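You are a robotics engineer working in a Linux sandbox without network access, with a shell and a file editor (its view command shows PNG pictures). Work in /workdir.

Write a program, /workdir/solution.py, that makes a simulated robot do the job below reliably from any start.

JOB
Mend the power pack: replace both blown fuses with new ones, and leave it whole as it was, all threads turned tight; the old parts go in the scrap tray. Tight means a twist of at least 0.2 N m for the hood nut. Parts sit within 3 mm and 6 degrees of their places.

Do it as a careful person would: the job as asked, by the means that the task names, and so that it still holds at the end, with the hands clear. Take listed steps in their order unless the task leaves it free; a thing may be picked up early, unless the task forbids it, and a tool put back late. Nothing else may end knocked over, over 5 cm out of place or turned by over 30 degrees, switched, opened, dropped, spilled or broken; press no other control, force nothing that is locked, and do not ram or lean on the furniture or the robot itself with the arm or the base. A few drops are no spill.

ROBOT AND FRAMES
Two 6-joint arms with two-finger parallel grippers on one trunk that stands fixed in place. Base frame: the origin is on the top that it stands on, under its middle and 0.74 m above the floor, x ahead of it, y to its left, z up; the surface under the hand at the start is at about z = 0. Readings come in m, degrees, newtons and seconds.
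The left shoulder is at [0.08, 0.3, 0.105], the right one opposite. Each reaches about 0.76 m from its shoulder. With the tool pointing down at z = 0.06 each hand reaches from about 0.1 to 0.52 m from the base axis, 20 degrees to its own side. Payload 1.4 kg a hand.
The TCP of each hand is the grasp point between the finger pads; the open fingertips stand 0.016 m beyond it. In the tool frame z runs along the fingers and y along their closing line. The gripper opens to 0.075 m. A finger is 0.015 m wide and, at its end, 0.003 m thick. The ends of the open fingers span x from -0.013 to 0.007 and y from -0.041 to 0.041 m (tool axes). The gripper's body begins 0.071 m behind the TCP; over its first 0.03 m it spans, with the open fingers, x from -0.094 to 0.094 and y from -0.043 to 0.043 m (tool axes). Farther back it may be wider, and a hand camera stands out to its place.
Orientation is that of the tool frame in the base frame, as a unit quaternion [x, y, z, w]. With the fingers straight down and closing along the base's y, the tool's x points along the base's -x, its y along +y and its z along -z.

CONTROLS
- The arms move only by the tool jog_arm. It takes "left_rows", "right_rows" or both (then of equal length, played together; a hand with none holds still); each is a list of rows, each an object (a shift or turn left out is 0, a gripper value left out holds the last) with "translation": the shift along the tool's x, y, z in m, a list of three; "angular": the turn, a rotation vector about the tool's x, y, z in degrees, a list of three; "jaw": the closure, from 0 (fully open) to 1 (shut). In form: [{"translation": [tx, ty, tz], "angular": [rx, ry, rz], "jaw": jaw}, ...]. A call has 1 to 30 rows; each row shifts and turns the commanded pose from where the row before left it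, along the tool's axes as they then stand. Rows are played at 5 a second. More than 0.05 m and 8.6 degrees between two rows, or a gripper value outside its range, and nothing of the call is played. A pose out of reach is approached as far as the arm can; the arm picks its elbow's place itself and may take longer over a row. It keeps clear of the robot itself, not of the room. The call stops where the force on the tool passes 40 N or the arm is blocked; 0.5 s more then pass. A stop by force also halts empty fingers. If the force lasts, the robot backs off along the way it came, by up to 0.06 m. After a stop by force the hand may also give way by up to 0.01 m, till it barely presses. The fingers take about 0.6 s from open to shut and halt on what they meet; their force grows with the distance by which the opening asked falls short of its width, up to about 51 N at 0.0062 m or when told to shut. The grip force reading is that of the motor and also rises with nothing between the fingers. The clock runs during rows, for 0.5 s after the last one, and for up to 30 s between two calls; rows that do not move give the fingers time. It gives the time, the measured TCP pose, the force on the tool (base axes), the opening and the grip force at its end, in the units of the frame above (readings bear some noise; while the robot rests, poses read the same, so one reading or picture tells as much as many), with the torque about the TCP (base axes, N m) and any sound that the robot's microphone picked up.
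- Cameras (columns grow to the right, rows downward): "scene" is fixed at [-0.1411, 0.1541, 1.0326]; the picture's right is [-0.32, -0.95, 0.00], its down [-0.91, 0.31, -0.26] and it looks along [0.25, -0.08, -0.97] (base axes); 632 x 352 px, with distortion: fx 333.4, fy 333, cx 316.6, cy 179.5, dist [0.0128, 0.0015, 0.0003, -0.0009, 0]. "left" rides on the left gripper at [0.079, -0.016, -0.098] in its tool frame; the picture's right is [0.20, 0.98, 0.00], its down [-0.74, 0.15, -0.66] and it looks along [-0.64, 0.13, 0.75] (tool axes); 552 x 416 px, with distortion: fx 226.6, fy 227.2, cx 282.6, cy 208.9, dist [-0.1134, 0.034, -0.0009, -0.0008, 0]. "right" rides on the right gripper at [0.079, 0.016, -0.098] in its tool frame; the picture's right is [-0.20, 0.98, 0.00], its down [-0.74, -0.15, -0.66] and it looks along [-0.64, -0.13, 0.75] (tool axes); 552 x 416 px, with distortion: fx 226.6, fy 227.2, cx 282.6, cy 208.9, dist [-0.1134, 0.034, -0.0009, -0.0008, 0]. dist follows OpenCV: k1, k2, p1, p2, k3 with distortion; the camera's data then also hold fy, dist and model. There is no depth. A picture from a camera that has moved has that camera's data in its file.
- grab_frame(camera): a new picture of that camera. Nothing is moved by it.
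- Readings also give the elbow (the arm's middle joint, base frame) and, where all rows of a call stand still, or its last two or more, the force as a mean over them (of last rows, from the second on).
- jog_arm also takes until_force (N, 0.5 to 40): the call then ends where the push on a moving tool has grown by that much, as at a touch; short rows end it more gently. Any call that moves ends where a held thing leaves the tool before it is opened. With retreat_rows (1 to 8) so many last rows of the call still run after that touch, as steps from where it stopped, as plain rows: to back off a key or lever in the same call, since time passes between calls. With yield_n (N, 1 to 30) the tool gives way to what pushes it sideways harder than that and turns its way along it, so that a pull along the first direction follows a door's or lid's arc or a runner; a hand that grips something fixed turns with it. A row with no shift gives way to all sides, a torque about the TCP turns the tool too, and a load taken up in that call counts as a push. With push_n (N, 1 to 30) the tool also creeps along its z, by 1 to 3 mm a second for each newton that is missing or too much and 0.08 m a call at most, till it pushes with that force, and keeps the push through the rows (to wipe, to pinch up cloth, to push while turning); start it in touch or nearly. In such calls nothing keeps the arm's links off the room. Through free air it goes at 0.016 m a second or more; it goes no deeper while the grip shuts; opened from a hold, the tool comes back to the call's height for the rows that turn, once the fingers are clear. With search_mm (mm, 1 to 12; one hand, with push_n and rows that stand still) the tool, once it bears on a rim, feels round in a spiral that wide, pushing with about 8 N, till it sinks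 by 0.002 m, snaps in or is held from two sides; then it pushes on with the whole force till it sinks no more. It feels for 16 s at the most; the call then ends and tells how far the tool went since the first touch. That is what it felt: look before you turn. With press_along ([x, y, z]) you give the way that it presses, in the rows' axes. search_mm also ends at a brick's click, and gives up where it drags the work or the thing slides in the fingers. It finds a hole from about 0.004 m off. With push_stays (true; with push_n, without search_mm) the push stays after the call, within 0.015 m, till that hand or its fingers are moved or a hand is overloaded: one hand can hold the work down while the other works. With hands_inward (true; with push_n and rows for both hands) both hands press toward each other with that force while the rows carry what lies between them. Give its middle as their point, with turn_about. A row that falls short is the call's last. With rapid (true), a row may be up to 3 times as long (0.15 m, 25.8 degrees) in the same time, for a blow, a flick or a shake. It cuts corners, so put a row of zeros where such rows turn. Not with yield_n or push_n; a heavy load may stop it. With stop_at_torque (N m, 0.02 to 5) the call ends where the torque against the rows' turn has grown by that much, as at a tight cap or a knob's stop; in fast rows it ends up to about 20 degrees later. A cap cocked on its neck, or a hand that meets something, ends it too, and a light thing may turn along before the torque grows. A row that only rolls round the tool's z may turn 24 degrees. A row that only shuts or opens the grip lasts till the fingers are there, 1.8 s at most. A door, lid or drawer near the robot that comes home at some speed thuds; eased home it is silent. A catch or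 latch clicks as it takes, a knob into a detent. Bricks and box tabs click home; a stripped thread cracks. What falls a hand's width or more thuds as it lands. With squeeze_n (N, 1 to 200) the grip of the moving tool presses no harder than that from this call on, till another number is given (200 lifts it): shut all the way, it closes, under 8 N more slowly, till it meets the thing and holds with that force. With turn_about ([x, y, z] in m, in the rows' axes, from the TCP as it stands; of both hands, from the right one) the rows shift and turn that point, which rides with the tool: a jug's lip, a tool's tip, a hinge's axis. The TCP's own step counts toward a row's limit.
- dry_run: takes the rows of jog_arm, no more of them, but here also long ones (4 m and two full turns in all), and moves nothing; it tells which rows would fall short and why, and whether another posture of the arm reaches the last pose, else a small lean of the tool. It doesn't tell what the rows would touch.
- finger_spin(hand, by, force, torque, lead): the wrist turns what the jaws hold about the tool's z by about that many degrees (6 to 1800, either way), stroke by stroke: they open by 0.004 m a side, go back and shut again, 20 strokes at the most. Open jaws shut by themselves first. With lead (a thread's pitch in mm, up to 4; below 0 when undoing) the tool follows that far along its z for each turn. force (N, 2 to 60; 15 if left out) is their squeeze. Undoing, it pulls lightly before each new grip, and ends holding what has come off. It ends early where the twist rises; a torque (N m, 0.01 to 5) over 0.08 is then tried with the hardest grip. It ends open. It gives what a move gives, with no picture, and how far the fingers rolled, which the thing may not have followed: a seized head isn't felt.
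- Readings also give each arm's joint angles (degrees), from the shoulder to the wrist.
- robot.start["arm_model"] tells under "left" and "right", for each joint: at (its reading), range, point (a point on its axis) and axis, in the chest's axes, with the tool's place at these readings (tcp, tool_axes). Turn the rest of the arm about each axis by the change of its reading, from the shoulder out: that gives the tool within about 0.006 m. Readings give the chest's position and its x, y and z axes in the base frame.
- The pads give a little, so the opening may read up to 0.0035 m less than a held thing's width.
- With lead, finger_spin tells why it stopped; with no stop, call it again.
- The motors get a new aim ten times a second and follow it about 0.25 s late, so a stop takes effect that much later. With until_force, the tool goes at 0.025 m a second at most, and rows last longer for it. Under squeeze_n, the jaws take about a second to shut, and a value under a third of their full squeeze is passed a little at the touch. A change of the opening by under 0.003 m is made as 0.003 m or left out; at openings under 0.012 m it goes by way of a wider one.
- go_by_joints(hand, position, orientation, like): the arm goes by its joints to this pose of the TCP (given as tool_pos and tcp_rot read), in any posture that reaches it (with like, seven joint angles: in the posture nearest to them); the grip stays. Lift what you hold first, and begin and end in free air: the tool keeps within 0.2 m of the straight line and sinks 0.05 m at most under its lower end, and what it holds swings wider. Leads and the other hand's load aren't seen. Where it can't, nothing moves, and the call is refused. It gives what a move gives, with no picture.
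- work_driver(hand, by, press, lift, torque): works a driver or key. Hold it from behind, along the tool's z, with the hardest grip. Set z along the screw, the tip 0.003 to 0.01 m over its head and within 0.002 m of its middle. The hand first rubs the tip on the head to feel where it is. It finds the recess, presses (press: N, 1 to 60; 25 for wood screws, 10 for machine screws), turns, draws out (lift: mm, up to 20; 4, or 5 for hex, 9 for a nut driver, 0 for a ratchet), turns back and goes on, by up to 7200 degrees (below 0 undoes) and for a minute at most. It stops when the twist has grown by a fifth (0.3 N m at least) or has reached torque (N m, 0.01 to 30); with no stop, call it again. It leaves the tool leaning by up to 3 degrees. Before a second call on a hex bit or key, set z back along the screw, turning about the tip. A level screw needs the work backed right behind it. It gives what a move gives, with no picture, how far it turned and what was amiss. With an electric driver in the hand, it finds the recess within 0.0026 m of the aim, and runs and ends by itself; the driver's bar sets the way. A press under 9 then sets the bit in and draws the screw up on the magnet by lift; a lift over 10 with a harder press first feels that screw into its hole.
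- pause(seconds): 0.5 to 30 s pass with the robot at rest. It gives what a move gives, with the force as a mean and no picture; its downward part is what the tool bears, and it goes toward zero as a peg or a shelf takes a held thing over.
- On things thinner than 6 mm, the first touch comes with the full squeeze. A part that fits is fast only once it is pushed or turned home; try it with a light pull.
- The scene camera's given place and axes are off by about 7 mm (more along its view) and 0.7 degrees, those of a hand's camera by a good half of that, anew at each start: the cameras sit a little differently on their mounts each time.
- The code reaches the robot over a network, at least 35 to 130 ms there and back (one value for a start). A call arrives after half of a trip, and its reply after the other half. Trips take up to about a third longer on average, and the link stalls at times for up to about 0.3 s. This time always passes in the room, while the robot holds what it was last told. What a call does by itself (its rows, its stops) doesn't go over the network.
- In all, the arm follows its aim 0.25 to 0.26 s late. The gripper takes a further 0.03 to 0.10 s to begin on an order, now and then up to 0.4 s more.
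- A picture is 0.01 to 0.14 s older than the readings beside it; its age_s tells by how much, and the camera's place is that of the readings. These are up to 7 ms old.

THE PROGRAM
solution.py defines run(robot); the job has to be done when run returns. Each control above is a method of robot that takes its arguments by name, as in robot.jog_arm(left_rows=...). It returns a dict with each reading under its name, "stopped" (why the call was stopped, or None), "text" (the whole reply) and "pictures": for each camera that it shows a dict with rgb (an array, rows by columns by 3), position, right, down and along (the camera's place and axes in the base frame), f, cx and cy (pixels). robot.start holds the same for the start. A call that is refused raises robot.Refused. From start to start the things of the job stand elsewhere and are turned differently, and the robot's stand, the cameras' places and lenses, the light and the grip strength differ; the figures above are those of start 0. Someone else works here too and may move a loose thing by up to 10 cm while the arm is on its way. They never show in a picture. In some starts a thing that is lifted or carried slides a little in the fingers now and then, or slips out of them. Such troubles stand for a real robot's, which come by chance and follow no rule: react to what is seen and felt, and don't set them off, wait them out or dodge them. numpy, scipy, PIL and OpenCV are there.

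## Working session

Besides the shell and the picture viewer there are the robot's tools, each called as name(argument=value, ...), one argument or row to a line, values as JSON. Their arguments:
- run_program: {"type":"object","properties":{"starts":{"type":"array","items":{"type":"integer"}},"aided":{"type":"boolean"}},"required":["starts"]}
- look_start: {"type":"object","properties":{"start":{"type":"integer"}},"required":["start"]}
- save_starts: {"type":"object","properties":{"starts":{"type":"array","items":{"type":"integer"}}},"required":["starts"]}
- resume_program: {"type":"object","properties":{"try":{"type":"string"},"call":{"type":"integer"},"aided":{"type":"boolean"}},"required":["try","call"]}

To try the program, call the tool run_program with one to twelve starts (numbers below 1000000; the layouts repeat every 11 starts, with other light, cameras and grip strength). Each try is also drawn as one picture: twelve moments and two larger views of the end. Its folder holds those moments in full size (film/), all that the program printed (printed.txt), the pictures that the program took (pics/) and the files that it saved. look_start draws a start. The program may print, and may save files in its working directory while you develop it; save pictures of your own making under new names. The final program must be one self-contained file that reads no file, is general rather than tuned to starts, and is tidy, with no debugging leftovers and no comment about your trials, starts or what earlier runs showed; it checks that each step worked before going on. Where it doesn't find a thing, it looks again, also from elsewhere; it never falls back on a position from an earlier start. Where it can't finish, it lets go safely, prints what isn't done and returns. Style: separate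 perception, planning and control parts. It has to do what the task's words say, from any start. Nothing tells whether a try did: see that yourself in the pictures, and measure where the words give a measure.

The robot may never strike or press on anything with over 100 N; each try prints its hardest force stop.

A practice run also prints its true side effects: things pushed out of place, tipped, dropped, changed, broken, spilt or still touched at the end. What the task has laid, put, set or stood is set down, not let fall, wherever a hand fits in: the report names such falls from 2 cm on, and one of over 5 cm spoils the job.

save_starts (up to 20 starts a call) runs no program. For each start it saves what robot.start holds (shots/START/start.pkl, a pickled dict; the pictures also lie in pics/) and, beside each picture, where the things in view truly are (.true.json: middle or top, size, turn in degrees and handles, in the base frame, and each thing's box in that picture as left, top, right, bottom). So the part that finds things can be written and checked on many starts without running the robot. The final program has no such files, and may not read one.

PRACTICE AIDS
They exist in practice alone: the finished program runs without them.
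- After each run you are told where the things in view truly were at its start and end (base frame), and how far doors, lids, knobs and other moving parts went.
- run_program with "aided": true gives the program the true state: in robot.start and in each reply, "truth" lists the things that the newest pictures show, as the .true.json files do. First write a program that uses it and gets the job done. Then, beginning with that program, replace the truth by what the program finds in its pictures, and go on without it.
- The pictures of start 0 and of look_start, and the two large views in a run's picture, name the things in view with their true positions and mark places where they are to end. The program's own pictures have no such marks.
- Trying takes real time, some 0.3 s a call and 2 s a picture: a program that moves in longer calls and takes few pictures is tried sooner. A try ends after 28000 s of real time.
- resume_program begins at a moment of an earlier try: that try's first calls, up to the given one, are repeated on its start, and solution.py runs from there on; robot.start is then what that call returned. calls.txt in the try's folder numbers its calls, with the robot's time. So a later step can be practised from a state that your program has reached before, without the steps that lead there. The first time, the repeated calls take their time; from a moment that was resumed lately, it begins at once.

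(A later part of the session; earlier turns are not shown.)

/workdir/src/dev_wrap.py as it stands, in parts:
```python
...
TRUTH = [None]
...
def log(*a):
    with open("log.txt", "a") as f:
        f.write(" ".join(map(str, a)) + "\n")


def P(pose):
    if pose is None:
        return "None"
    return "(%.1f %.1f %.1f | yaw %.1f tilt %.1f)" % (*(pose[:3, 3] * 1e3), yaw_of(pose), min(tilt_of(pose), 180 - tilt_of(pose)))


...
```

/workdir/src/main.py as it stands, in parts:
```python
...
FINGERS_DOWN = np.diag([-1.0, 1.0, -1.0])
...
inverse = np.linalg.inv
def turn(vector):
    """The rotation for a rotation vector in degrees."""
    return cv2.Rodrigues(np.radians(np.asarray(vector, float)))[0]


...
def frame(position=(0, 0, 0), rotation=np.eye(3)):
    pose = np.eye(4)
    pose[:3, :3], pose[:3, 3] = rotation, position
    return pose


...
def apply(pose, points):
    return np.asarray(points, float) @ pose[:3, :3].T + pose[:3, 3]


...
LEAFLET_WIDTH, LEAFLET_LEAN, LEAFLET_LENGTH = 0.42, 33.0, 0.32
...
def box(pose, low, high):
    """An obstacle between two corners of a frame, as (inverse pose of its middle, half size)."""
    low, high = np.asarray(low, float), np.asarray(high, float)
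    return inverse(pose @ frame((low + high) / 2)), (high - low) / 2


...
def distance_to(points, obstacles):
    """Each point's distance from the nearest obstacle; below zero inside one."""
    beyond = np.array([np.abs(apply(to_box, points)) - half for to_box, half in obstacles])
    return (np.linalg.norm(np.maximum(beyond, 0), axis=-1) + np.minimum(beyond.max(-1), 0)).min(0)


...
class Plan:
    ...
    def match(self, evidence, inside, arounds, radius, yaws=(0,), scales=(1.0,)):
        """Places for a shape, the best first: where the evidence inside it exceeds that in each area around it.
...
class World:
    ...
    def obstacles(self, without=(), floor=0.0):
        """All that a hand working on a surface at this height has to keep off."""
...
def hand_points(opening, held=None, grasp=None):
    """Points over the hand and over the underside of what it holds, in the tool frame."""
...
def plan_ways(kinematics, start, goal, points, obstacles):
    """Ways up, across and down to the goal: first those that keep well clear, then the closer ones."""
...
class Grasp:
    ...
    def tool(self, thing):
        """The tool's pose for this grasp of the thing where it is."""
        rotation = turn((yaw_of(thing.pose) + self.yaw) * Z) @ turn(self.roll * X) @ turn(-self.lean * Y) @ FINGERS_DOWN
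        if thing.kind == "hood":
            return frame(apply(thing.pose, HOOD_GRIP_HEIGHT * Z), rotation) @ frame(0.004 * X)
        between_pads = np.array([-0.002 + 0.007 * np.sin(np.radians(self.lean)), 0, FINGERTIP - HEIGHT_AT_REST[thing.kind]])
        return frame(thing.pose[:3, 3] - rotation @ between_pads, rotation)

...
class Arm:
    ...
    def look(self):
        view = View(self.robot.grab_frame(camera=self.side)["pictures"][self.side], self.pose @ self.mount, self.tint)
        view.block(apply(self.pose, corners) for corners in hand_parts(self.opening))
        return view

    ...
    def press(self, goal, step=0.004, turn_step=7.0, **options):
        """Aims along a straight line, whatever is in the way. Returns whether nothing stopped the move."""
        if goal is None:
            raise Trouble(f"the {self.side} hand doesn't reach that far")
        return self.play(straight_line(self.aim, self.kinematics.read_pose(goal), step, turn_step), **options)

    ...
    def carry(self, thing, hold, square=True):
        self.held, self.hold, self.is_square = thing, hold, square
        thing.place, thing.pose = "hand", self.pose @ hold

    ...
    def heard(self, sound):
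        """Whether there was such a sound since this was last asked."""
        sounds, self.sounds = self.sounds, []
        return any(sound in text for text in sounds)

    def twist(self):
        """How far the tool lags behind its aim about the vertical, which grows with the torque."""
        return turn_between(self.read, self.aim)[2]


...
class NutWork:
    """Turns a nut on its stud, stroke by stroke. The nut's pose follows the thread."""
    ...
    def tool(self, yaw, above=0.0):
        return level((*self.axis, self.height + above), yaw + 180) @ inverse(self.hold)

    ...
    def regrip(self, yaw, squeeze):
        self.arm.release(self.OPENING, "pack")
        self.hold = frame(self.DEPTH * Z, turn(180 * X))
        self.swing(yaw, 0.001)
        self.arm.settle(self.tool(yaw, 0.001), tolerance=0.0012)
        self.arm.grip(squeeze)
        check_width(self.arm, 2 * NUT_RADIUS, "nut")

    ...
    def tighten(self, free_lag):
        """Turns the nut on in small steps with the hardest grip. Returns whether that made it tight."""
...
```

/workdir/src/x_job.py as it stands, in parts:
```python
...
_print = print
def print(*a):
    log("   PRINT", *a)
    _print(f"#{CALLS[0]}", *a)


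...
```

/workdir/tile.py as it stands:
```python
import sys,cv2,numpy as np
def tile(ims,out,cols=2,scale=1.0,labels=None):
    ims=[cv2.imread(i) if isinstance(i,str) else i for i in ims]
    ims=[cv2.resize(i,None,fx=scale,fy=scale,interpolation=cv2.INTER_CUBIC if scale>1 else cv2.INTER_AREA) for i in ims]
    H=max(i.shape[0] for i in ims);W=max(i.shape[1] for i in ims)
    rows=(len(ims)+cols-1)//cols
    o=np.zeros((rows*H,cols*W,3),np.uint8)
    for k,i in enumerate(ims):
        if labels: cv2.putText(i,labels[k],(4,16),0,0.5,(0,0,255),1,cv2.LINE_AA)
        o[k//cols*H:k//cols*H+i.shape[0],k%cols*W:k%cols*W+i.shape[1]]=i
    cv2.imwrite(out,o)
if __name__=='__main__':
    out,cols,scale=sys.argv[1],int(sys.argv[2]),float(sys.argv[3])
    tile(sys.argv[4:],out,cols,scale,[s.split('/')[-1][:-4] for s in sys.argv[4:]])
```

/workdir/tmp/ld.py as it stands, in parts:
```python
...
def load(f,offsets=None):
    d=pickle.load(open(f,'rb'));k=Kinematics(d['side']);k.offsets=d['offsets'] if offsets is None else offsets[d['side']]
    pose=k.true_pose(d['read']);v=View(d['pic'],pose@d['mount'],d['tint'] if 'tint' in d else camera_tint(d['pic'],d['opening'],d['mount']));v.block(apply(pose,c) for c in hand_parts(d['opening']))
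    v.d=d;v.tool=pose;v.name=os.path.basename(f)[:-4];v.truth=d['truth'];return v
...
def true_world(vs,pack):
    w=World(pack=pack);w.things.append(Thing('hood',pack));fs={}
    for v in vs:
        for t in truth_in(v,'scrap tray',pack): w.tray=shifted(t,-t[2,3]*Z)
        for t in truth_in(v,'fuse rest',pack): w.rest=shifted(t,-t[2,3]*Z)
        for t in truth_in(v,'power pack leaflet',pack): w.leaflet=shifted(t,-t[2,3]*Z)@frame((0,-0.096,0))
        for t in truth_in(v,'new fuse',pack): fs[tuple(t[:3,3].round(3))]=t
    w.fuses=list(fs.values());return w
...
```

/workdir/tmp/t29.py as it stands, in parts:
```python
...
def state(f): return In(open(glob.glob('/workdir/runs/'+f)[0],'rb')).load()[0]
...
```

```bash
cd /workdir/src && cat dev_wrap.py x_job.py x_fuse.py rs.sh build.py; cat ../tmp/lg.py; ls ../runs | tail -30
```

```text
# ---------------------------------------------------------------- development wrapper
import glob, os, pickle, time, traceback
np.set_printoptions(precision=4, suppress=True, linewidth=200)
CALLS = [0]
TRUTH = [None]
STEP_START = [0]


def log(*a):
    with open("log.txt", "a") as f:
        f.write(" ".join(map(str, a)) + "\n")


def P(pose):
    if pose is None:
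        return "None"
    return "(%.1f %.1f %.1f | yaw %.1f tilt %.1f)" % (*(pose[:3, 3] * 1e3), yaw_of(pose), min(tilt_of(pose), 180 - tilt_of(pose)))


class Proxy:
    def __init__(self, robot):
        self._r = robot
        self.start, self.Refused = robot.start, robot.Refused
        TRUTH[0] = robot.start.get("truth")

    def __getattr__(self, name):
        def call(**kw):
            r = getattr(self._r, name)(**kw)
            CALLS[0] += 1
            if CALLS[0] > STEP_START[0] + 170:
                raise RuntimeError("too many calls in this step")
            self.last = r
            if r.get("truth") is not None:
                TRUTH[0] = r["truth"]
            if name == "dry_run" and "fall short" in r["text"]:
                log("   dry:", r["text"][:110])
            return r
        return call


_play, _look = Arm.play, Arm.look


def play(self, aims, opening=None, **options):
    import sys
    names, f = [], sys._getframe(1)
    while f is not None and len(names) < 4:
        if not f.f_code.co_name.startswith(("<", "_wrapped")):
            names.append(f.f_code.co_name)
        f = f.f_back
    try:
        return _play(self, aims, opening, **options)
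    finally:
        r, s = self.robot.last, self.side
        f1 = lambda v: " ".join("%.1f" % x for x in v)
        p = self.pose
        log(f"#{CALLS[0]} {s[0]} {'<'.join(names[:3])} {len(aims)} ({f1(p[:3, 3] * 1e3)} y{wrapped(yaw_of(p) - 180):.0f} t{180 - tilt_of(p):.1f}) lag", f1((aims[-1][:3, 3] - self.read[:3, 3]) * 1e3),
            "/ %.1f" % turn_between(self.read, aims[-1])[2], "Fz", r[s + "_force"][2], "Tz", r[s + "_ft_torque"][2], "w%.1f g%.0f" % (self.opening * 1e3, r[s + "_grasp_force"]),
            r["stopped"] or "", r.get("heard", ""))


def look(self):
    import sys
    view = _look(self)
    r = self.robot.last
    tag = sys._getframe(1).f_code.co_name
    view.truth, view.name = r.get("truth"), f"{CALLS[0]:03d}_{self.side[0]}_{tag}"
    pickle.dump({"pic": r["pictures"][self.side], "truth": r.get("truth"), "side": self.side, "read": self.read, "mount": self.mount,
                 "offsets": self.kinematics.offsets.copy(), "opening": self.opening, "tint": self.tint, "pose": self.pose,
                 "held": None if self.held is None else self.held.kind, "hold": self.hold}, open(view.name + ".pkl", "wb"))
    log("   look", view.name)
    return view


Arm.play, Arm.look = play, look


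def traced(owner, name, show=lambda out: out):
    inner = owner[name] if isinstance(owner, dict) else getattr(owner, name)

    def _wrapped(*a, **k):
        t = time.process_time()
        out = inner(*a, **k)
        log(f"   {name} ->", show(out), "%.2fs" % (time.process_time() - t))
        return out
    if isinstance(owner, dict):
        owner[name] = _wrapped
    else:
        setattr(owner, name, _wrapped)


for _n in ("find_hood", "find_board", "calibrate_joints"):
    traced(globals(), _n, P)


def dump_state(state, name):
    class Out(pickle.Pickler):
        def persistent_id(self, o):
            if isinstance(o, Proxy):
                return "robot"
            if isinstance(o, type) and globals().get(o.__name__) is o and o.__module__ == Proxy.__module__:
                return o.__name__
    with open(name, "wb") as f:
        Out(f).dump(state)


def load_state(name, robot):
    class In(pickle.Unpickler):
        def persistent_load(self, key):
            return robot if key == "robot" else globals()[key]
    return In(open(name, "rb")).load()
ATTEMPTS = 3
_print = print


def print(*a):
    log("   PRINT", *a)
    _print(f"#{CALLS[0]}", *a)


RESUME = None
_fs, _bf = fit_shape, best_fit


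def best_fit(view, kind, guess, *a, **k):
    import sys
    out = _bf(view, kind, guess, *a, **k)
    if not sys._getframe(1).f_code.co_name.startswith(("<", "find_small")):
        log("   best_fit", kind, "moved", ((inverse(guess) @ out[0])[:3, 3] * 1e3).round(1), "%.2f" % out[1])
    return out


def fit_shape(view, kind, guess, *a, **k):
    import sys
    out = _fs(view, kind, guess, *a, **k)
    if not sys._getframe(1).f_code.co_name.startswith(("<", "find_small")):
        log("   fit_shape", kind, "moved", ((inverse(guess) @ out[0])[:3, 3] * 1e3).round(1), "%.2f" % out[1])
    return out


traced(Job, "slide_of_held", lambda o: "%.1f" % (o * 1e3))
traced(NutWork, "do_up")
traced(ClipWork, "push_in")
_sees = World.sees


def sees(self, thing, views, radius=None):
    ok = _sees(self, thing, views, radius)
    log("   sees", thing.kind, ok, thing.place, P(thing.pose))
    return ok


World.sees = sees
traced(World, "sees_tray")
traced(Job, "approach", lambda o: (o[0].side, o[1]))
traced(Arm, "touch", lambda o: "%.1f" % (o * 1e3))


def show_truth():
    if TRUTH[0]:
        log("   TRUTH", *["%s%s%s/%s" % (o["name"].replace("power pack ", "").replace(" ", ""), [round(x * 1e3) for x in o["centre"]], o["yaw"], o["tilt"])
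                          for o in TRUTH[0] if "centre" in o and "leaflet" not in o["name"]])


def run(robot):
    robot = Proxy(robot)
    first = 0
    if RESUME:
        job, first, CALLS[0] = load_state(RESUME, robot)
    else:
        job = Job(robot)
    try:
        for i, (what, how, *things) in enumerate(job.steps()):
            if i < first:
                continue
            views, job.views = job.views, job.views if i < 3 else []
            dump_state((job, i, CALLS[0]), f"step{i}_{CALLS[0]}.p")
            job.views = views
            STEP_START[0] = CALLS[0]
            log("=====", i, what, "call", CALLS[0])
            ok = job.attempt(what, how, *things)
            show_truth()
            if not ok:
                print("FAILED", i, what)
                return
        job.attempt("finish", job.finish)
        print("done", CALLS[0])
    except Exception:
        print("step", i, traceback.format_exc()[-300:])
exec(open('/workdir/src/x_job.py').read().replace("RESUME = None","RESUME = '%s'" % glob.glob('/workdir/runs/040_start8/step8_*.p')[0]))


def true_fuse(tag):
    T = TRUTH[0]
    ch = [t for t in T if 'chassis' in t['name'] and 'centre' in t][0]
    C = aligned(level((*ch['centre'][:2], 0), ch['yaw']), level((0, 0, 0), -90))
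    tf = max((t for t in T if t['name'] == 'new fuse' and 'centre' in t), key=lambda t: t['centre'][2])
    tr = apply(inverse(C), tf['centre'])
    seat = min(HOLDERS, key=lambda h: abs(h[0] - tr[0]))
    _print(tag, ((tr - seat) * 1e3).round(1), tf['tilt'], tf['yaw'] - ch['yaw'])


def push_in(self):
    arm = self.arm
    def shot(tag):
        arm.look(); true_fuse(tag + " rise %.1f %s" % (self.rise() * 1e3, P(arm.pose)))
    arm.press(self.tool(-0.003, 0.005, 9), step=0.003); shot("dip")
    up = self.rise()
    arm.press(self.tool(-0.003, up, 9))
    arm.press(self.tool(0.003, up - 0.001, 9), step=0.003); shot("slide 3")
    arm.press(self.tool(0.009, up - 0.001, 9), step=0.003); shot("slide 9")
    arm.press(self.tool(0.009, up + 0.002, 9), step=0.003); shot("up 2")
    arm.press(self.tool(0.009, up + 0.004, 9), step=0.003); shot("up 4")
    arm.press(self.tool(0.009, up + 0.006, 9), step=0.003); shot("up 6")
    raise RuntimeError("end")


ClipWork.push_in = push_in
#!/bin/bash
# usage: rs.sh RUN STEP   (no args: no resume)
cd /workdir/src
if [ -z "$1" ]; then sed -i 's|^RESUME = .*|RESUME = None|' x_job.py; else f=$(ls /workdir/runs/$1*/step$2_*.p | tail -1); echo $f; sed -i "s|^RESUME = .*|RESUME = '$f'|" x_job.py; fi
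python3 build.py x_job.py
import glob,sys,os
os.chdir('/workdir/src')
s=''.join(open(f).read() for f in sorted(glob.glob('p[0-9]_*.py'))).rstrip()+'\n'
open('main.py','w').write(s)
if 'final' in sys.argv: open('/workdir/solution.py','w').write(s)
elif len(sys.argv)>1: open('/workdir/solution.py','w').write(s+open('dev_wrap.py').read()+'\n'+open(sys.argv[1]).read())
# usage: lg.py RUN_start from to [exclude-regex]
import sys,re,glob
f=glob.glob('/workdir/runs/'+sys.argv[1].replace(':','_start')+'/log.txt')[0];a,b=int(sys.argv[2]),int(sys.argv[3]);n=0
ex=sys.argv[4] if len(sys.argv)>4 else r'settle<|dry:|look \d|TRUTH|slide_of'
for l in open(f):
    m=re.match(r'#(\d+)|   look (\d+)',l)
    if m: n=int(m.group(1) or m.group(2))
    if a<=n<=b and not re.search(ex,l):
        l=re.sub(r'stopped in row.*?: (.{22}).*',r'STOP \1',l.rstrip());l=re.sub(r' \d+\.\d\ds$','',l)
        l=l.replace('press<move<','mv<').replace('go<try_to_go<','go<').replace('press<','').replace('<insert_fuse','').replace(' | yaw',' y').replace(' tilt ',' t').replace('   ',' ')
        print(l[:150])
029_start16
029_start17
029_start18
029_start19
029_start20
029_start21
030_start6
031_start6
032_start6
033_start6
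034_start6
035_start6
036_start6
037_start6
038_start6
039_start4
039_start7
040_start0
040_start1
040_start10
040_start2
040_start3
040_start4
040_start5
040_start7
040_start8
040_start9
041_start8
042_start9
043_start9
```

```bash
cd /workdir/src && ls ../runs/040_start8/step*; cat > x_nut.py <<'EOF'
exec(open('/workdir/src/x_job.py').read().replace("RESUME = None","RESUME = '%s'" % glob.glob('/workdir/runs/040_start8/step3_*.p')[0]))


def undo(self):
    arm = self.arm
    def say(tag):
        r = arm.robot.last
        s = arm.side
        _print(tag, "yaw %.1f lag %.1f Tz %.2f g %.0f" % (self.yaw, arm.twist(), r[s + "_ft_torque"][2], r[s + "_grasp_force"]), r.get("heard", ""))
    def truth():
        arm.look()
        _print("   truth", [(o["centre"], o["yaw"]) for o in TRUTH[0] if "nut" in o["name"] and "centre" in o])
    mid = (self.low + self.high) / 2
    self.regrip(mid, 200); say("grip"); truth()
    start = self.yaw
    for k in range(1, 16):
        arm.press(self.tool(start + 2 * k)); say("undo %d" % (2 * k))
    arm.press(self.tool(start + 60)); say("undo 60"); truth()
    for k in list(range(50, 20, -10)) + list(range(20, -90, -3)):
        arm.press(self.tool(start + k)); say("do %d" % k)
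        if k % 15 == 5 and k < 10: truth()
        if arm.heard("crack"): break
    truth()
    raise RuntimeError("end")


NutWork.undo = undo
EOF
./rs.sh; python3 build.py x_nut.py
```

```text
../runs/040_start8/step0_0.p
../runs/040_start8/step1_6.p
../runs/040_start8/step2_58.p
../runs/040_start8/step3_58.p
../runs/040_start8/step4_122.p
../runs/040_start8/step5_185.p
../runs/040_start8/step6_204.p
../runs/040_start8/step7_224.p
../runs/040_start8/step8_244.p
```

resume_program(
  try="040_start8",
  call=58,
  aided=true,
)

```text
start 8: the program ran to its end; ended at 117 s after 73 calls; force stops 0; side effects: pp nut0 is still touched; picture: runs/044_start8/film.png
truly, at the start (base frame, m): power pack hood middle [0.135, -0.06, 0.082], turned -90.0 degrees; new fuse middle [0.249, -0.067, 0.005], turned 140.0 degrees; new fuse middle [-0.037, 0.131, 0.005], turned -71.0 degrees; hood nut middle [0.135, 0.012, 0.097], turned -90.0 degrees; hood nut middle [0.135, -0.132, 0.097], turned -90.0 degrees; scrap tray top [0.19, 0.155, 0.004], turned -90.0 degrees; scrap tray middle [0.19, 0.155, 0.011], turned -90.0 degrees; power pack leaflet middle [0.427, -0.035, 0.133], turned -89.0 degrees; power pack chassis middle [0.135, -0.06, 0.051], turned -90.0 degrees; nail brush middle [0.46, 0.62, 0.137], turned -10.0 degrees; fuse rest middle [0.065, 0.145, 0.011], turned -90.0 degrees; cross screwdriver middle [0.62, 0.64, 0.135], turned -70.0 degrees
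truly, at the end (base frame, m): power pack hood middle [0.135, -0.06, 0.082], turned -90.0 degrees; new fuse middle [0.249, -0.067, 0.005], turned 140.0 degrees; new fuse middle [-0.037, 0.131, 0.005], turned -71.0 degrees; hood nut middle [0.135, 0.012, 0.097], turned -130.0 degrees; hood nut middle [0.135, -0.132, 0.097], turned -90.0 degrees; scrap tray top [0.19, 0.155, 0.004], turned -90.0 degrees; power pack chassis middle [0.135, -0.06, 0.051], turned -90.0 degrees; fuse rest middle [0.065, 0.145, 0.011], turned -90.0 degrees; scrap tray middle [0.19, 0.155, 0.011], turned -90.0 degrees; power pack leaflet middle [0.427, -0.035, 0.133], turned -89.0 degrees
5 Tz 0.07 g 55 
do 40 yaw -32.7 lag -0.7 Tz 0.05 g 56 
do 30 yaw -43.0 lag -0.4 Tz 0.04 g 56 
do 20 yaw -52.9 lag -0.5 Tz 0.01 g 56 
do 17 yaw -55.7 lag -0.7 Tz 0.04 g 56 
do 14 yaw -58.6 lag -0.8 Tz 0.07 g 56 
do 11 yaw -61.9 lag -0.5 Tz 0.04 g 56 
do 8 yaw -64.7 lag -0.7 Tz 0.05 g 56 
do 5 yaw -67.4 lag -1.0 Tz 0.03 g 56 
   truth [([0.135, 0.012, 0.097], -83.0), ([0.135, -0.132, 0.097], -90.0)]
do 2 yaw -70.3 lag -1.1 Tz 0.12 g 56 
do -1 yaw -73.6 lag -0.8 Tz 0.07 g 56 
do -4 yaw -76.2 lag -1.2 Tz 0.03 g 56 
do -7 yaw -79.3 lag -1.1 Tz 0.10 g 56 
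do -10 yaw -82.2 lag -1.2 Tz 0.08 g 56 
   truth [([0.135, 0.012, 0.097], -97.0), ([0.135, -0.132, 0.097], -90.0)]
do -13 yaw -84.9 lag -1.5 Tz 0.13 g 56 
do -16 yaw -87.6 lag -1.8 Tz 0.16 g 56 
do -19 yaw -90.3 lag -2.1 Tz 0.16 g 56 
do -22 yaw -93.2 lag -2.2 Tz 0.27 g 56 
do -25 yaw -95.9 lag -2.5 Tz 0.34 g 56 
   truth [([0.135, 0.012, 0.097], -111.0), ([0.135, -0.132, 0.097], -90.0)]
do -28 yaw -98.3 lag -3.1 Tz 0.34 g 56 
do -31 yaw -101.2 lag -3.2 Tz 0.44 g 56 
do -34 yaw -104.1 lag -3.3 Tz 0.50 g 56 
do -37 yaw -106.5 lag -3.9 Tz 0.46 g 56 
do -40 yaw -109.2 lag -4.2 Tz 0.47 g 55 
   truth [([0.135, 0.012, 0.097], -121.0), ([0.135, -0.132, 0.097], -90.0)]
do -43 yaw -112.2 lag -4.2 Tz 0.54 g 56 
do -46 yaw -114.9 lag -4.5 Tz 0.60 g 56 
do -49 yaw -117.3 lag -5.0 Tz 0.58 g 56 
do -52 yaw -120.5 lag -4.9 Tz 0.64 g 56 
do -55 yaw -124.0 lag -4.4 Tz 0.57 g 56 
   truth [([0.135, 0.012, 0.097], -128.0), ([0.135, -0.132, 0.097], -90.0)]
do -58 yaw -127.7 lag -3.7 Tz 0.42 g 56 
do -61 yaw -131.3 lag -3.1 Tz 0.40 g 56 
do -64 yaw -135.0 lag -2.4 Tz 0.22 g 56 
do -67 yaw -138.4 lag -2.0 Tz 0.23 g 56 
do -70 yaw -141.2 lag -2.2 Tz 0.24 g 56 
   truth [([0.135, 0.012, 0.097], -128.0), ([0.135, -0.132, 0.097], -90.0)]
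do -73 yaw -144.0 lag -2.4 Tz 0.42 g 56 
do -76 yaw -146.1 lag -3.3 Tz 0.48 g 56 
do -79 yaw -148.4 lag -4.0 Tz 0.54 g 56 
do -82 yaw -150.8 lag -4.5 Tz 0.61 g 56 
do -85 yaw -154.4 lag -4.0 Tz 0.54 g 56 
   truth [([0.135, 0.012, 0.097], -129.0), ([0.135, -0.132, 0.097], -90.0)]
do -88 yaw -157.9 lag -3.5 Tz 0.62 g 56 
   truth [([0.135, 0.012, 0.097], -130.0), ([0.135, -0.132, 0.097], -90.0)]
#131 step 3 n run
  File "solution.py", line 1554, in attempt
    how(*things)
    ~~~^^^^^^^^^
  File "solution.py", line 1812, in remove_nut
    self.get_round_nut(arm, nut).undo()
    ~~~~~~~~~~~~~~~~~~~~~~~~~~~~~~~~~^^
  File "solution.py", line 2119, in undo
    raise RuntimeError("end")
RuntimeError: end
```

```bash
cd /workdir && head -24 runs/044_start8/printed.txt; python3 - <<'EOF'
import pickle,glob
f=sorted(glob.glob('/workdir/runs/044_start8/*.pkl'))[-1]
d=pickle.load(open(f,'rb'))
for o in d['truth']:
    if 'nut' in o['name']: print(o)
EOF
```

```text
grip yaw -73.4 lag 0.0 Tz 0.01 g 56 
   truth [([0.135, 0.012, 0.097], -90.0), ([0.135, -0.132, 0.097], -90.0)]
undo 2 yaw -72.1 lag 0.7 Tz -0.14 g 56 
undo 4 yaw -70.2 lag 0.8 Tz -0.11 g 56 
undo 6 yaw -68.3 lag 0.9 Tz -0.07 g 56 
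undo 8 yaw -66.1 lag 0.7 Tz -0.05 g 56 
undo 10 yaw -64.3 lag 0.9 Tz -0.10 g 56 
undo 12 yaw -62.5 lag 1.1 Tz -0.05 g 56 
undo 14 yaw -60.2 lag 0.8 Tz -0.06 g 56 
undo 16 yaw -58.2 lag 0.8 Tz -0.04 g 56 
undo 18 yaw -56.0 lag 0.6 Tz -0.02 g 56 
undo 20 yaw -54.3 lag 0.9 Tz -0.05 g 56 
undo 22 yaw -52.3 lag 0.9 Tz -0.08 g 56 
undo 24 yaw -50.3 lag 0.9 Tz -0.04 g 56 
undo 26 yaw -48.1 lag 0.7 Tz -0.06 g 56 
undo 28 yaw -45.9 lag 0.5 Tz -0.04 g 56 
undo 30 yaw -44.0 lag 0.6 Tz -0.06 g 56 
undo 60 yaw -13.8 lag 0.4 Tz -0.07 g 56 
   truth [([0.135, 0.012, 0.097], -30.0), ([0.135, -0.132, 0.097], -90.0)]
do 50 yaw -22.9 lag -0.5 Tz 0.07 g 55 
do 40 yaw -32.7 lag -0.7 Tz 0.05 g 56 
do 30 yaw -43.0 lag -0.4 Tz 0.04 g 56 
do 20 yaw -52.9 lag -0.5 Tz 0.01 g 56 
do 17 yaw -55.7 lag -0.7 Tz 0.04 g 56 
{'name': 'hood nut', 'centre': [0.135, 0.012, 0.097], 'size': [0.026, 0.026, 0.014], 'yaw': -130.0, 'tilt': 0, 'foot_top_z': [0.09, 0.104]}
{'name': 'hood nut', 'centre': [0.135, -0.132, 0.097], 'size': [0.026, 0.026, 0.014], 'yaw': -90.0, 'tilt': 0, 'foot_top_z': [0.09, 0.104]}
```

```bash
cd /workdir && python3 - <<'EOF'
import re,glob,numpy as np
for f in sorted(glob.glob('runs/040_*/log.txt')):
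    d={'l':[],'r':[]}
    for l in open(f):
        m=re.match(r'#\d+ (\w) press<tighten.* / (\S+) Fz \S+ Tz (\S+) w\S+ g(\d+)',l)
        if m: d[m.group(1)].append((float(m.group(2)),float(m.group(3)),float(m.group(4))))
    for s,v in d.items():
        if len(v)>3:
            v=np.array(v); print(f.split('/')[1],s,len(v),np.polyfit(-v[:,0],v[:,1],1).round(3),'last',v[-1], 'min lag', v[:,0].max())
EOF
```

```text
040_start5 l 4 [ 0.14  -0.053] last [-3.4   0.43 50.  ] min lag -2.1
```

```bash
cd /workdir && cat tmp/t52.py; python3 tmp/t52.py 040 | head -30; python3 tmp/lg.py 040:5 40 58 'settle<|look \d'; cat tmp/ld.py | head -40
```

```text
from ld import *
for run in sorted(r for p in sys.argv[1:] for r in glob.glob('/workdir/runs/%s*'%p)):
    last=None;prev=''
    for f in sorted(glob.glob(run+'/[0-9]*.pkl'),key=lambda f:int(os.path.basename(f).split('_')[0])):
        d=pickle.load(open(f,'rb'))
        for t in d['truth'] or []:
            if 'leaflet' in t['name'] and 'centre' in t:
                now=t['centre']+[t['yaw']]
                if last is None or now!=last: print(run[14:],prev,os.path.basename(f)[:-4],now)
                last=now;prev=os.path.basename(f)[:3]
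040_start0  009_l_find_pack [0.43, -0.016, 0.133, -107.0]
040_start1  011_l_find_pack [0.4, -0.181, 0.133, -105.0]
040_start1 190 197_r_set_down [0.402, -0.181, 0.133, -104.0]
040_start10  009_l_find_pack [0.375, -0.04, 0.133, -93.0]
040_start2  009_l_find_pack [0.451, -0.097, 0.133, -89.0]
040_start3  009_l_find_pack [0.449, -0.09, 0.133, -85.0]
040_start4  009_l_find_pack [0.411, -0.056, 0.133, -98.0]
040_start4 189 198_r_set_down [0.414, -0.057, 0.133, -97.0]
040_start5  009_l_find_pack [0.433, -0.06, 0.133, -75.0]
040_start5 047 052_l_find_pack [0.434, -0.063, 0.133, -75.0]
040_start7  009_l_find_pack [0.428, -0.133, 0.133, -81.0]
040_start8  009_l_find_pack [0.427, -0.035, 0.133, -89.0]
040_start9  009_l_find_pack [0.416, -0.146, 0.133, -85.0]
#40 r go<find_pack 4 (141.6 -124.0 160.0 y130 t4.1) lag -1.6 -3.6 0.0 / -0.1 Fz -0.7 Tz 0.0 w74.9 g0
 find_hood -> (145.1 -92.9 -6.9 y 90.3 t4.9)
#43 r go<find_pack 10 (141.8 -164.2 161.0 y60 t4.3) lag -1.6 0.6 -1.0 / -0.3 Fz 1.0 Tz 0.03 w74.9 g0
 find_hood -> (133.7 -89.3 -6.8 y 90.3 t5.3)
#46 r go<find_pack 8 (140.4 -129.5 159.7 y0 t3.8) lag -0.4 1.9 0.3 / -0.0 Fz 0.8 Tz 0.04 w74.9 g0
 find_hood -> (129.9 -85.3 -4.9 y 90.4 t5.4)
#49 r go<withdraw<try_to_go 10 (253.8 -352.7 160.2 y-15 t0.3) lag -0.6 0.9 -0.2 / 0.2 Fz -0.2 Tz -0.05 w74.9 g0
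#51 l go<find_pack 22 (140.1 -56.7 160.4 y-142 t8.2) lag -0.4 1.1 -0.4 / -0.3 Fz -2.9 Tz 0.01 w74.9 g0
 find_hood -> (131.1 -80.5 8.4 y 88.1 t3.3)
#54 l go<find_pack 9 (140.8 -21.3 159.9 y-77 t4.4) lag -1.2 1.7 0.1 / 0.6 Fz 0.7 Tz -0.03 w74.9 g0
 find_hood -> (133.3 -77.4 7.2 y 88.3 t3.3)
#57 l go<find_pack 9 (141.5 -55.7 159.4 y-12 t7.8) lag -1.8 0.1 0.6 / 0.0 Fz 0.2 Tz 0.01 w74.9 g0
 find_hood -> (135.2 -76.3 6.3 y 88.4 t3.4)
 calibrate_joints -> (145.8 -56.7 0.0 y 92.8 t0.0)
 TRUTH hood[135, -60, 82]-90.0/0 newfuse[105, 92, 5]162.0/0 newfuse[-12, 201, 5]103.0/0 hoodnut[135, 12, 97]-90.0/0 hoodnut[135, -132, 97]-90.0/0 chas
===== 2 find the tray and the new fuses call 58
 fit_shape tray moved [5.2 1.9 0. ] 0.64
 fit_shape tray moved [  0.9 -10.9 0. ] 0.52
 fit_shape tray moved [-0.5 -1.9  0. ] 0.48
 fit_shape tray moved [ 5.3 -1.8  0. ] 0.71
 fit_shape tray moved [21.5 -5.6  0. ] 0.48
 fit_shape tray moved [-0.8 -2.6  0. ] 0.27
 sees_tray -> True
 sees new fuse True table (-14.0 196.4 5.0 y -73.7 t0.0)
 sees new fuse True table (108.6 92.9 5.0 y -15.6 t0.0)
 TRUTH hood[135, -60, 82]-90.0/0 newfuse[105, 92, 5]162.0/0 newfuse[-12, 201, 5]103.0/0 hoodnut[135, 12, 97]-90.0/0 hoodnut[135, -132, 97]-90.0/0 chas
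===== 3 take the first nut off call 58
import sys,time,json,glob,pickle,os; sys.path.insert(0,'/workdir/src'); sys.path.insert(0,'/workdir')
from main import *
from tile import tile
np.set_printoptions(precision=4,suppress=True,linewidth=170)
def P(pose):
    if pose is None: return "None"
    return "(%.1f %.1f %.1f | yaw %.1f tilt %.1f)" % (*(pose[:3, 3] * 1e3), yaw_of(pose), min(tilt_of(pose), 180 - tilt_of(pose)))
def load(f,offsets=None):
    d=pickle.load(open(f,'rb'));k=Kinematics(d['side']);k.offsets=d['offsets'] if offsets is None else offsets[d['side']]
    pose=k.true_pose(d['read']);v=View(d['pic'],pose@d['mount'],d['tint'] if 'tint' in d else camera_tint(d['pic'],d['opening'],d['mount']));v.block(apply(pose,c) for c in hand_parts(d['opening']))
    v.d=d;v.tool=pose;v.name=os.path.basename(f)[:-4];v.truth=d['truth'];return v
def survey_views(run,cal=True):
    pack,off=pickle.load(open(run+'/calib.p','rb'))
    return pack,[load(f,off if cal else {'left':np.zeros(6),'right':np.zeros(6)}) for f in sorted(glob.glob(run+'/*_run.pkl'))]
def bgr(rgb): return np.clip(rgb,0,255).astype(np.uint8)[:,:,::-1].copy()
def truth(v,name):
    return [level(t['centre'],t['yaw']) for t in v.truth if t['name']==name and 'centre' in t]
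TP=level((0.135,-0.06,0),-90)
def truth_in(v,name,pack): return [pack@inverse(TP)@t for t in truth(v,name)]
def crop(v,point,half=45,sc=4):
    u=v.project(np.asarray(point));M=np.array([[sc,0,-(u[0]-half)*sc],[0,sc,-(u[1]-half)*sc]])
    return cv2.warpAffine(bgr(v.rgb),M,(2*half*sc,2*half*sc),flags=cv2.INTER_CUBIC),M
def dots(im,M,px,col=(0,0,255)):
    for p in np.reshape(px,(-1,2)):
        q=M[:,:2]@p+M[:,2];cv2.circle(im,(int(round(q[0])),int(round(q[1]))),1,col,-1)
def true_world(vs,pack):
    w=World(pack=pack);w.things.append(Thing('hood',pack));fs={}
    for v in vs:
        for t in truth_in(v,'scrap tray',pack): w.tray=shifted(t,-t[2,3]*Z)
        for t in truth_in(v,'fuse rest',pack): w.rest=shifted(t,-t[2,3]*Z)
        for t in truth_in(v,'power pack leaflet',pack): w.leaflet=shifted(t,-t[2,3]*Z)@frame((0,-0.096,0))
        for t in truth_in(v,'new fuse',pack): fs[tuple(t[:3,3].round(3))]=t
    w.fuses=list(fs.values());return w
def rel(a,b):
    if a is None: return 'None'
    d=inverse(b)@a;return '(%5.1f %5.1f %5.1f %5.1f)'%(*(d[:3,3]*1e3),(yaw_of(d)+90)%180-90)
```

```bash
cd /workdir && cat tmp/t29.py | head -20; python3 tmp/lg.py 040:4 186 202 'settle<|TRUTH'; python3 tmp/lg.py 040:1 188 198 'settle<|TRUTH'
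```

```text
from ld import *
import main
class Refused(Exception): pass
class In(pickle.Unpickler):
    def persistent_load(self,key): return None if key=='robot' else getattr(main,key)
def state(f): return In(open(glob.glob('/workdir/runs/'+f)[0],'rb')).load()[0]
if __name__=='__main__':
    job=state('039_start7/step6*');w=job.world;ims=[]
    for n in sorted(glob.glob('/workdir/runs/039_start7/*tray_unmoved.pkl'))[:2]:
        v=load(n).behind(w.screens());plan=Plan.around(np.array([0.19,0.155,0.011]),0.12,0.001);rgb,seen=plan.lay_out(v)
        ims+=[bgr(rgb*(0.4+0.6*seen[...,None])),np.dstack([(redness(rgb)*255).astype(np.uint8)]*3)]
    print(P(w.tray));tile(ims,'a.png',4,1)
#186 r grip<take_hold<remove_hood 1 (132.8 -63.7 113.5 y88 t11.9) lag 0.1 -0.7 -1.2 / 0.2 Fz -0.2 Tz 0.02 w13.6 g59
 look 187_r_take_hold
 find_hood -> (132.5 -60.9 0.3 y 88.4 t0.2)
 slide_of_held -> 0.8
#188 r mv<remove_hood 10 (132.8 -64.6 173.9 y88 t11.3) lag -0.0 0.9 2.8 / 0.0 Fz -2.9 Tz 0.0 w13.6 g59
 look 189_r_remove_hood
 find_hood -> (132.2 -63.1 60.6 y 88.3 t0.8)
 slide_of_held -> 0.1
#191 r go<set_down 21 (224.4 -478.9 115.1 y-0 t11.4) lag 2.2 -1.2 1.2 / 0.1 Fz 0.1 Tz -0.03 w13.6 g59
#192 r mv<set_down 3 (237.0 -478.2 77.0 y-0 t11.8) lag -0.0 -1.9 2.3 / -0.1 Fz -0.2 Tz 0.04 w13.6 g59
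#193 r touch<set_down 5 (234.2 -478.2 74.4 y-0 t11.1) lag 3.1 -2.1 -13.9 / 0.1 Fz -1.2 Tz -0.04 w13.6 g59 STOP the force on the tool 
#194 r touch<set_down 4 (231.7 -477.5 74.3 y-1 t10.6) lag 5.5 -2.7 -13.7 / 0.5 Fz -0.8 Tz -0.02 w13.6 g59 STOP the force on the tool 
#195 r touch<set_down 4 (230.7 -477.1 73.9 y-1 t10.6) lag 6.5 -3.1 -13.2 / 0.5 Fz -1.6 Tz 0.03 w13.6 g59 STOP the force on the tool 
 touch -> 6.6
#196 r release<set_down<park 1 (233.0 -478.3 74.1 y-0 t11.6) lag -2.2 1.2 -0.5 / -0.3 Fz 0.8 Tz -0.01 w25.5 g0
#197 r mv<back_off 6 (224.6 -479.5 121.2 y0 t11.7) lag -1.7 1.0 1.9 / -0.4 Fz -2.8 Tz -0.04 w25.5 g0
 look 198_r_set_down
 find_hood -> (229.7 -479.3 -48.0 y -0.9 t1.8)
 sees hood True table (229.7 -479.3 -46.0 y -0.9 t0.0)
#200 r go<hover 18 (132.7 -68.3 154.3 y89 t11.9) lag 0.6 4.3 3.0 / -0.1 Fz -2.4 Tz 0.06 w75.0 g0
 look 201_r_look_at_pack
 find_board -> (133.6 -60.1 -0.3 y -91.7 t0.0)
===== 6 put the first blown fuse in the tray call 201
 look 188_r_take_hold
 find_hood -> (141.3 -58.1 0.2 y 90.7 t0.2)
 slide_of_held -> 0.2
#189 r mv<remove_hood 9 (141.7 -62.8 169.9 y91 t11.4) lag -0.1 1.0 3.9 / -0.1 Fz -2.6 Tz 0.04 w13.4 g59
 look 190_r_remove_hood
 find_hood -> (141.5 -60.0 59.2 y 90.8 t0.4)
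 slide_of_held -> 0.0
#192 r go<set_down 22 (207.6 -451.9 112.7 y-30 t10.7) lag 0.7 -1.2 0.8 / -0.0 Fz -0.3 Tz -0.03 w13.4 g59
#193 r mv<set_down 3 (215.7 -457.9 77.2 y-30 t11.6) lag 1.3 -0.3 -0.5 / -0.1 Fz 0.0 Tz 0.03 w13.4 g59
#194 r touch<set_down 5 (214.1 -457.1 65.4 y-30 t11.3) lag 2.9 -1.2 -7.7 / 0.2 Fz 0.9 Tz -0.01 w13.4 g59 STOP the force on the tool 
 touch -> 0.7
#195 r release<set_down<park 1 (215.0 -456.9 65.3 y-30 t11.3) lag -0.9 -0.1 0.1 / 0.1 Fz 0.4 Tz 0.02 w25.6 g0
#196 r mv<back_off 5 (208.6 -451.8 113.0 y-30 t12.0) lag -2.0 -0.1 1.4 / 0.1 Fz -0.6 Tz -0.03 w25.6 g0
 look 197_r_set_down
 find_hood -> (215.0 -461.9 -46.7 y -30.3 t1.3)
 sees hood True table (215.0 -461.9 -46.0 y -30.3 t0.0)
```

```bash
cd /workdir/src && python3 build.py && cd ../tmp && cat > t53.py <<'EOF'
from t29 import *
for run,look,goal in (('040_start4','189',((0.2244,-0.4789,0.1151),0)),('040_start1','190',((0.2076,-0.4519,0.1127),-30))):
    job=state(run+'/step5*');w=job.world;arm=job.arms[1]
    v=load(glob.glob('/workdir/runs/%s/%s_*.pkl'%(run,look))[0]);arm.read=v.d['read'];arm.carry(job.hood,v.d['hold'])
    g=frame(goal[0],turn(goal[1]*Z)@turn(-12*Y)@FINGERS_DOWN)
    pts=hand_points(0.014,arm.held,arm.hold);obs=w.obstacles(without=[arm.held])
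    way=next(plan_ways(arm.kinematics,arm.pose,g,pts,obs))
    def lf(p): return [box(p@frame(rotation=turn(-LEAFLET_LEAN*X)),(-0.21,0,0),(0.21,0.2,0.32))]
    tw=true_world([v],w.pack)
    print(P(w.leaflet),P(tw.leaflet),len(way))
    for p in way[::2]:
        c=apply(p,pts);d=distance_to(c,lf(w.leaflet));print(P(p),'%.0f %.0f'%(d.min()*1e3,distance_to(c,lf(tw.leaflet)).min()*1e3),(apply(inverse(w.leaflet),c[d.argmin()])*1e3).round())
    print([t for t in v.truth if 'leaflet' in t['name']])
EOF
python3 t53.py
```

```text
(319.0 -42.0 0.0 | yaw -100.0 tilt 0.0) (315.7 -48.1 0.0 | yaw -99.4 tilt 0.0) 21
(153.8 -82.4 174.2 | yaw -94.8 tilt 11.3) 132 132 [150. -88. 108.]
(187.5 -122.5 173.8 | yaw -100.5 tilt 11.2) 103 101 [ 10. -54. 106.]
(209.5 -165.9 172.1 | yaw -106.1 tilt 11.2) 70 69 [ 56. -15. 105.]
(220.2 -209.9 169.1 | yaw -111.8 tilt 11.2) 46 45 [105.  12. 102.]
(220.6 -251.7 164.9 | yaw -117.5 tilt 11.3) 31 30 [155.  27.  99.]
(228.5 -287.8 162.3 | yaw -126.9 tilt 11.3) 9 9 [205.  51.  96.]
(245.2 -327.8 161.2 | yaw -140.2 tilt 11.4) 24 21 [225.  38.  93.]
(251.6 -375.0 158.8 | yaw -153.5 tilt 11.6) 36 32 [238.  31.  89.]
(245.2 -426.6 155.1 | yaw -166.7 tilt 11.8) 90 84 [300.  56.  87.]
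(224.4 -478.9 150.0 | yaw -180.0 tilt 12.0) 161 155 [371.  63.  83.]
(224.4 -478.9 115.1 | yaw 180.0 tilt 12.0) 161 155 [371.  63.  48.]
[{'name': 'power pack leaflet', 'centre': [0.411, -0.056, 0.133], 'size': [0.42, 0.193, 0.265], 'yaw': -98.0, 'tilt': 0, 'foot_top_z': [0.0, 0.265]}]
(319.0 -153.0 0.0 | yaw -104.0 tilt 0.0) (315.1 -152.7 0.0 | yaw -104.1 tilt 0.0) 22
(141.7 -62.8 177.0 | yaw -89.2 tilt 11.4) 157 153 [  24. -114.  113.]
(183.9 -98.4 179.1 | yaw -102.4 tilt 11.4) 131 128 [ 65. -82. 115.]
(214.8 -140.4 180.4 | yaw -115.6 tilt 11.5) 85 82 [-66. -27. 115.]
(234.0 -185.6 181.1 | yaw -128.8 tilt 11.6) 47 44 [ -7.  19. 116.]
(241.6 -231.1 181.0 | yaw -142.0 tilt 11.6) 23 19 [ 58.  48. 116.]
(238.5 -274.2 180.2 | yaw -155.2 tilt 11.7) 11 8 [125.  62. 115.]
(226.3 -312.5 178.7 | yaw -168.3 tilt 11.8) 13 9 [190.  59. 114.]
(222.2 -351.5 178.2 | yaw 178.0 tilt 11.8) 22 18 [208.  48. 114.]
(222.4 -400.4 178.3 | yaw 164.0 tilt 11.9) 10 7 [207.  62. 114.]
(207.6 -451.9 177.0 | yaw 150.0 tilt 12.0) 72 70 [279.  48. 113.]
(207.6 -451.9 134.1 | yaw 150.0 tilt 12.0) 64 62 [272.  25.  70.]
[{'name': 'power pack leaflet', 'centre': [0.4, -0.181, 0.133], 'size': [0.42, 0.193, 0.265], 'yaw': -105.0, 'tilt': 0, 'foot_top_z': [0.0, 0.265]}]
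```

```bash
cd /workdir && cat src/x_dry.py; cat tmp/t49.py | head -50
```

```text
def run(robot):
    robot = Proxy(robot); STEP_START[0] = 1e9
    arms = [Arm(robot, side) for side in ("left", "right")]
    for arm in arms:
        arm.leave_start()
        arm.release(0.024)
    rng = np.random.default_rng(1)
    out = []
    for i in range(900):
        arm = arms[i % 6 == 5]
        k = arm.kinematics
        s = k.sign

        def sample_pose(far):
            while True:
                bearing = rng.uniform(60, 150) if far else rng.uniform(-20, 150)
                radius = rng.uniform(0.12, 0.34) if far else rng.uniform(0.06, 0.2)
                pose = pointing_down(k.polar(radius, -s * bearing, rng.uniform(0.015, 0.17)), -s * (bearing + rng.uniform(-115, 115)))
                pose = turned(pose, rng.choice([0, 1]) * rng.normal(size=3) * [20, 20, 0])
                if k.slack(pose) > 2:
                    return pose
        stops = [arm.aim, sample_pose(False), sample_pose(i % 3 > 0)]
        qs = [k.joints(p) for p in stops]
        qs = np.vstack([np.linspace(qs[0], qs[1], 13)[1:], np.linspace(qs[1], qs[2], 19)[1:]])
        try:
            text = robot.dry_run(**{f"{arm.side}_rows": arm.rows([k.forward(q) for q in qs])})["text"]
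        except robot.Refused as e:
            text = "REFUSED " + str(e)
        out.append((arm.side, qs, text))
        if i % 50 == 49:
            pickle.dump(out, open("dry.p", "wb"))
    for o in out[:8]:
        print(o[2][:420])
from ld import *
S=pickle.load(open('self.p','rb'));K=Kinematics('left')
# mirror right to left: same joint values
y=np.array([e[2] for e in S]);Q=np.array([e[1] for e in S]);side=np.array([e[0]=='right' for e in S])
sk=[K.skeleton(q) for q in Q]
sh=np.array([s[0] for s in sk]);el=np.array([s[1] for s in sk]);W=np.array([s[2] for s in sk]);T=np.array([s[3] for s in sk])
pickle.dump((y,Q,side,sh,el,W,T,np.array([e[3] for e in S])),open('self2.p','wb'))
pts=np.vstack([hand_points(0.024)]);out=[]
rods=TRUNK
for i in np.where(y==1)[0]:
    cloud=np.vstack([apply(T[i],pts),apply(W[i],WRIST_MOTOR)]);best=(9,)
    for j,(a,b,r) in enumerate(TRUNK+[(sh[i],el[i],0.035)]):
        o,rod=cloud-a,np.subtract(b,a);t=np.clip(o@rod/(rod@rod),0,1);d=np.linalg.norm(o-t[:,None]*rod,axis=1)-r
        k=d.argmin()
        if d[k]<best[0]: best=(d[k],j,k,cloud[k])
    out.append(best)
import collections
def part(k): 
    if k>=len(pts): return 'motor'
    p=pts[k];return 'finger' if p[2]>-0.051 else 'slide' if p[2]>-0.06 else 'body' if p[2]>-0.08 else 'camera' if p[0]>0.05 else 'wrist'
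C=collections.defaultdict(list)
for d,j,k,c in out: C[(j,part(k))].append(d*1e3)
for k,v in sorted(C.items()): print(k,len(v),np.percentile(v,[10,50,90,100]).round(0))
```

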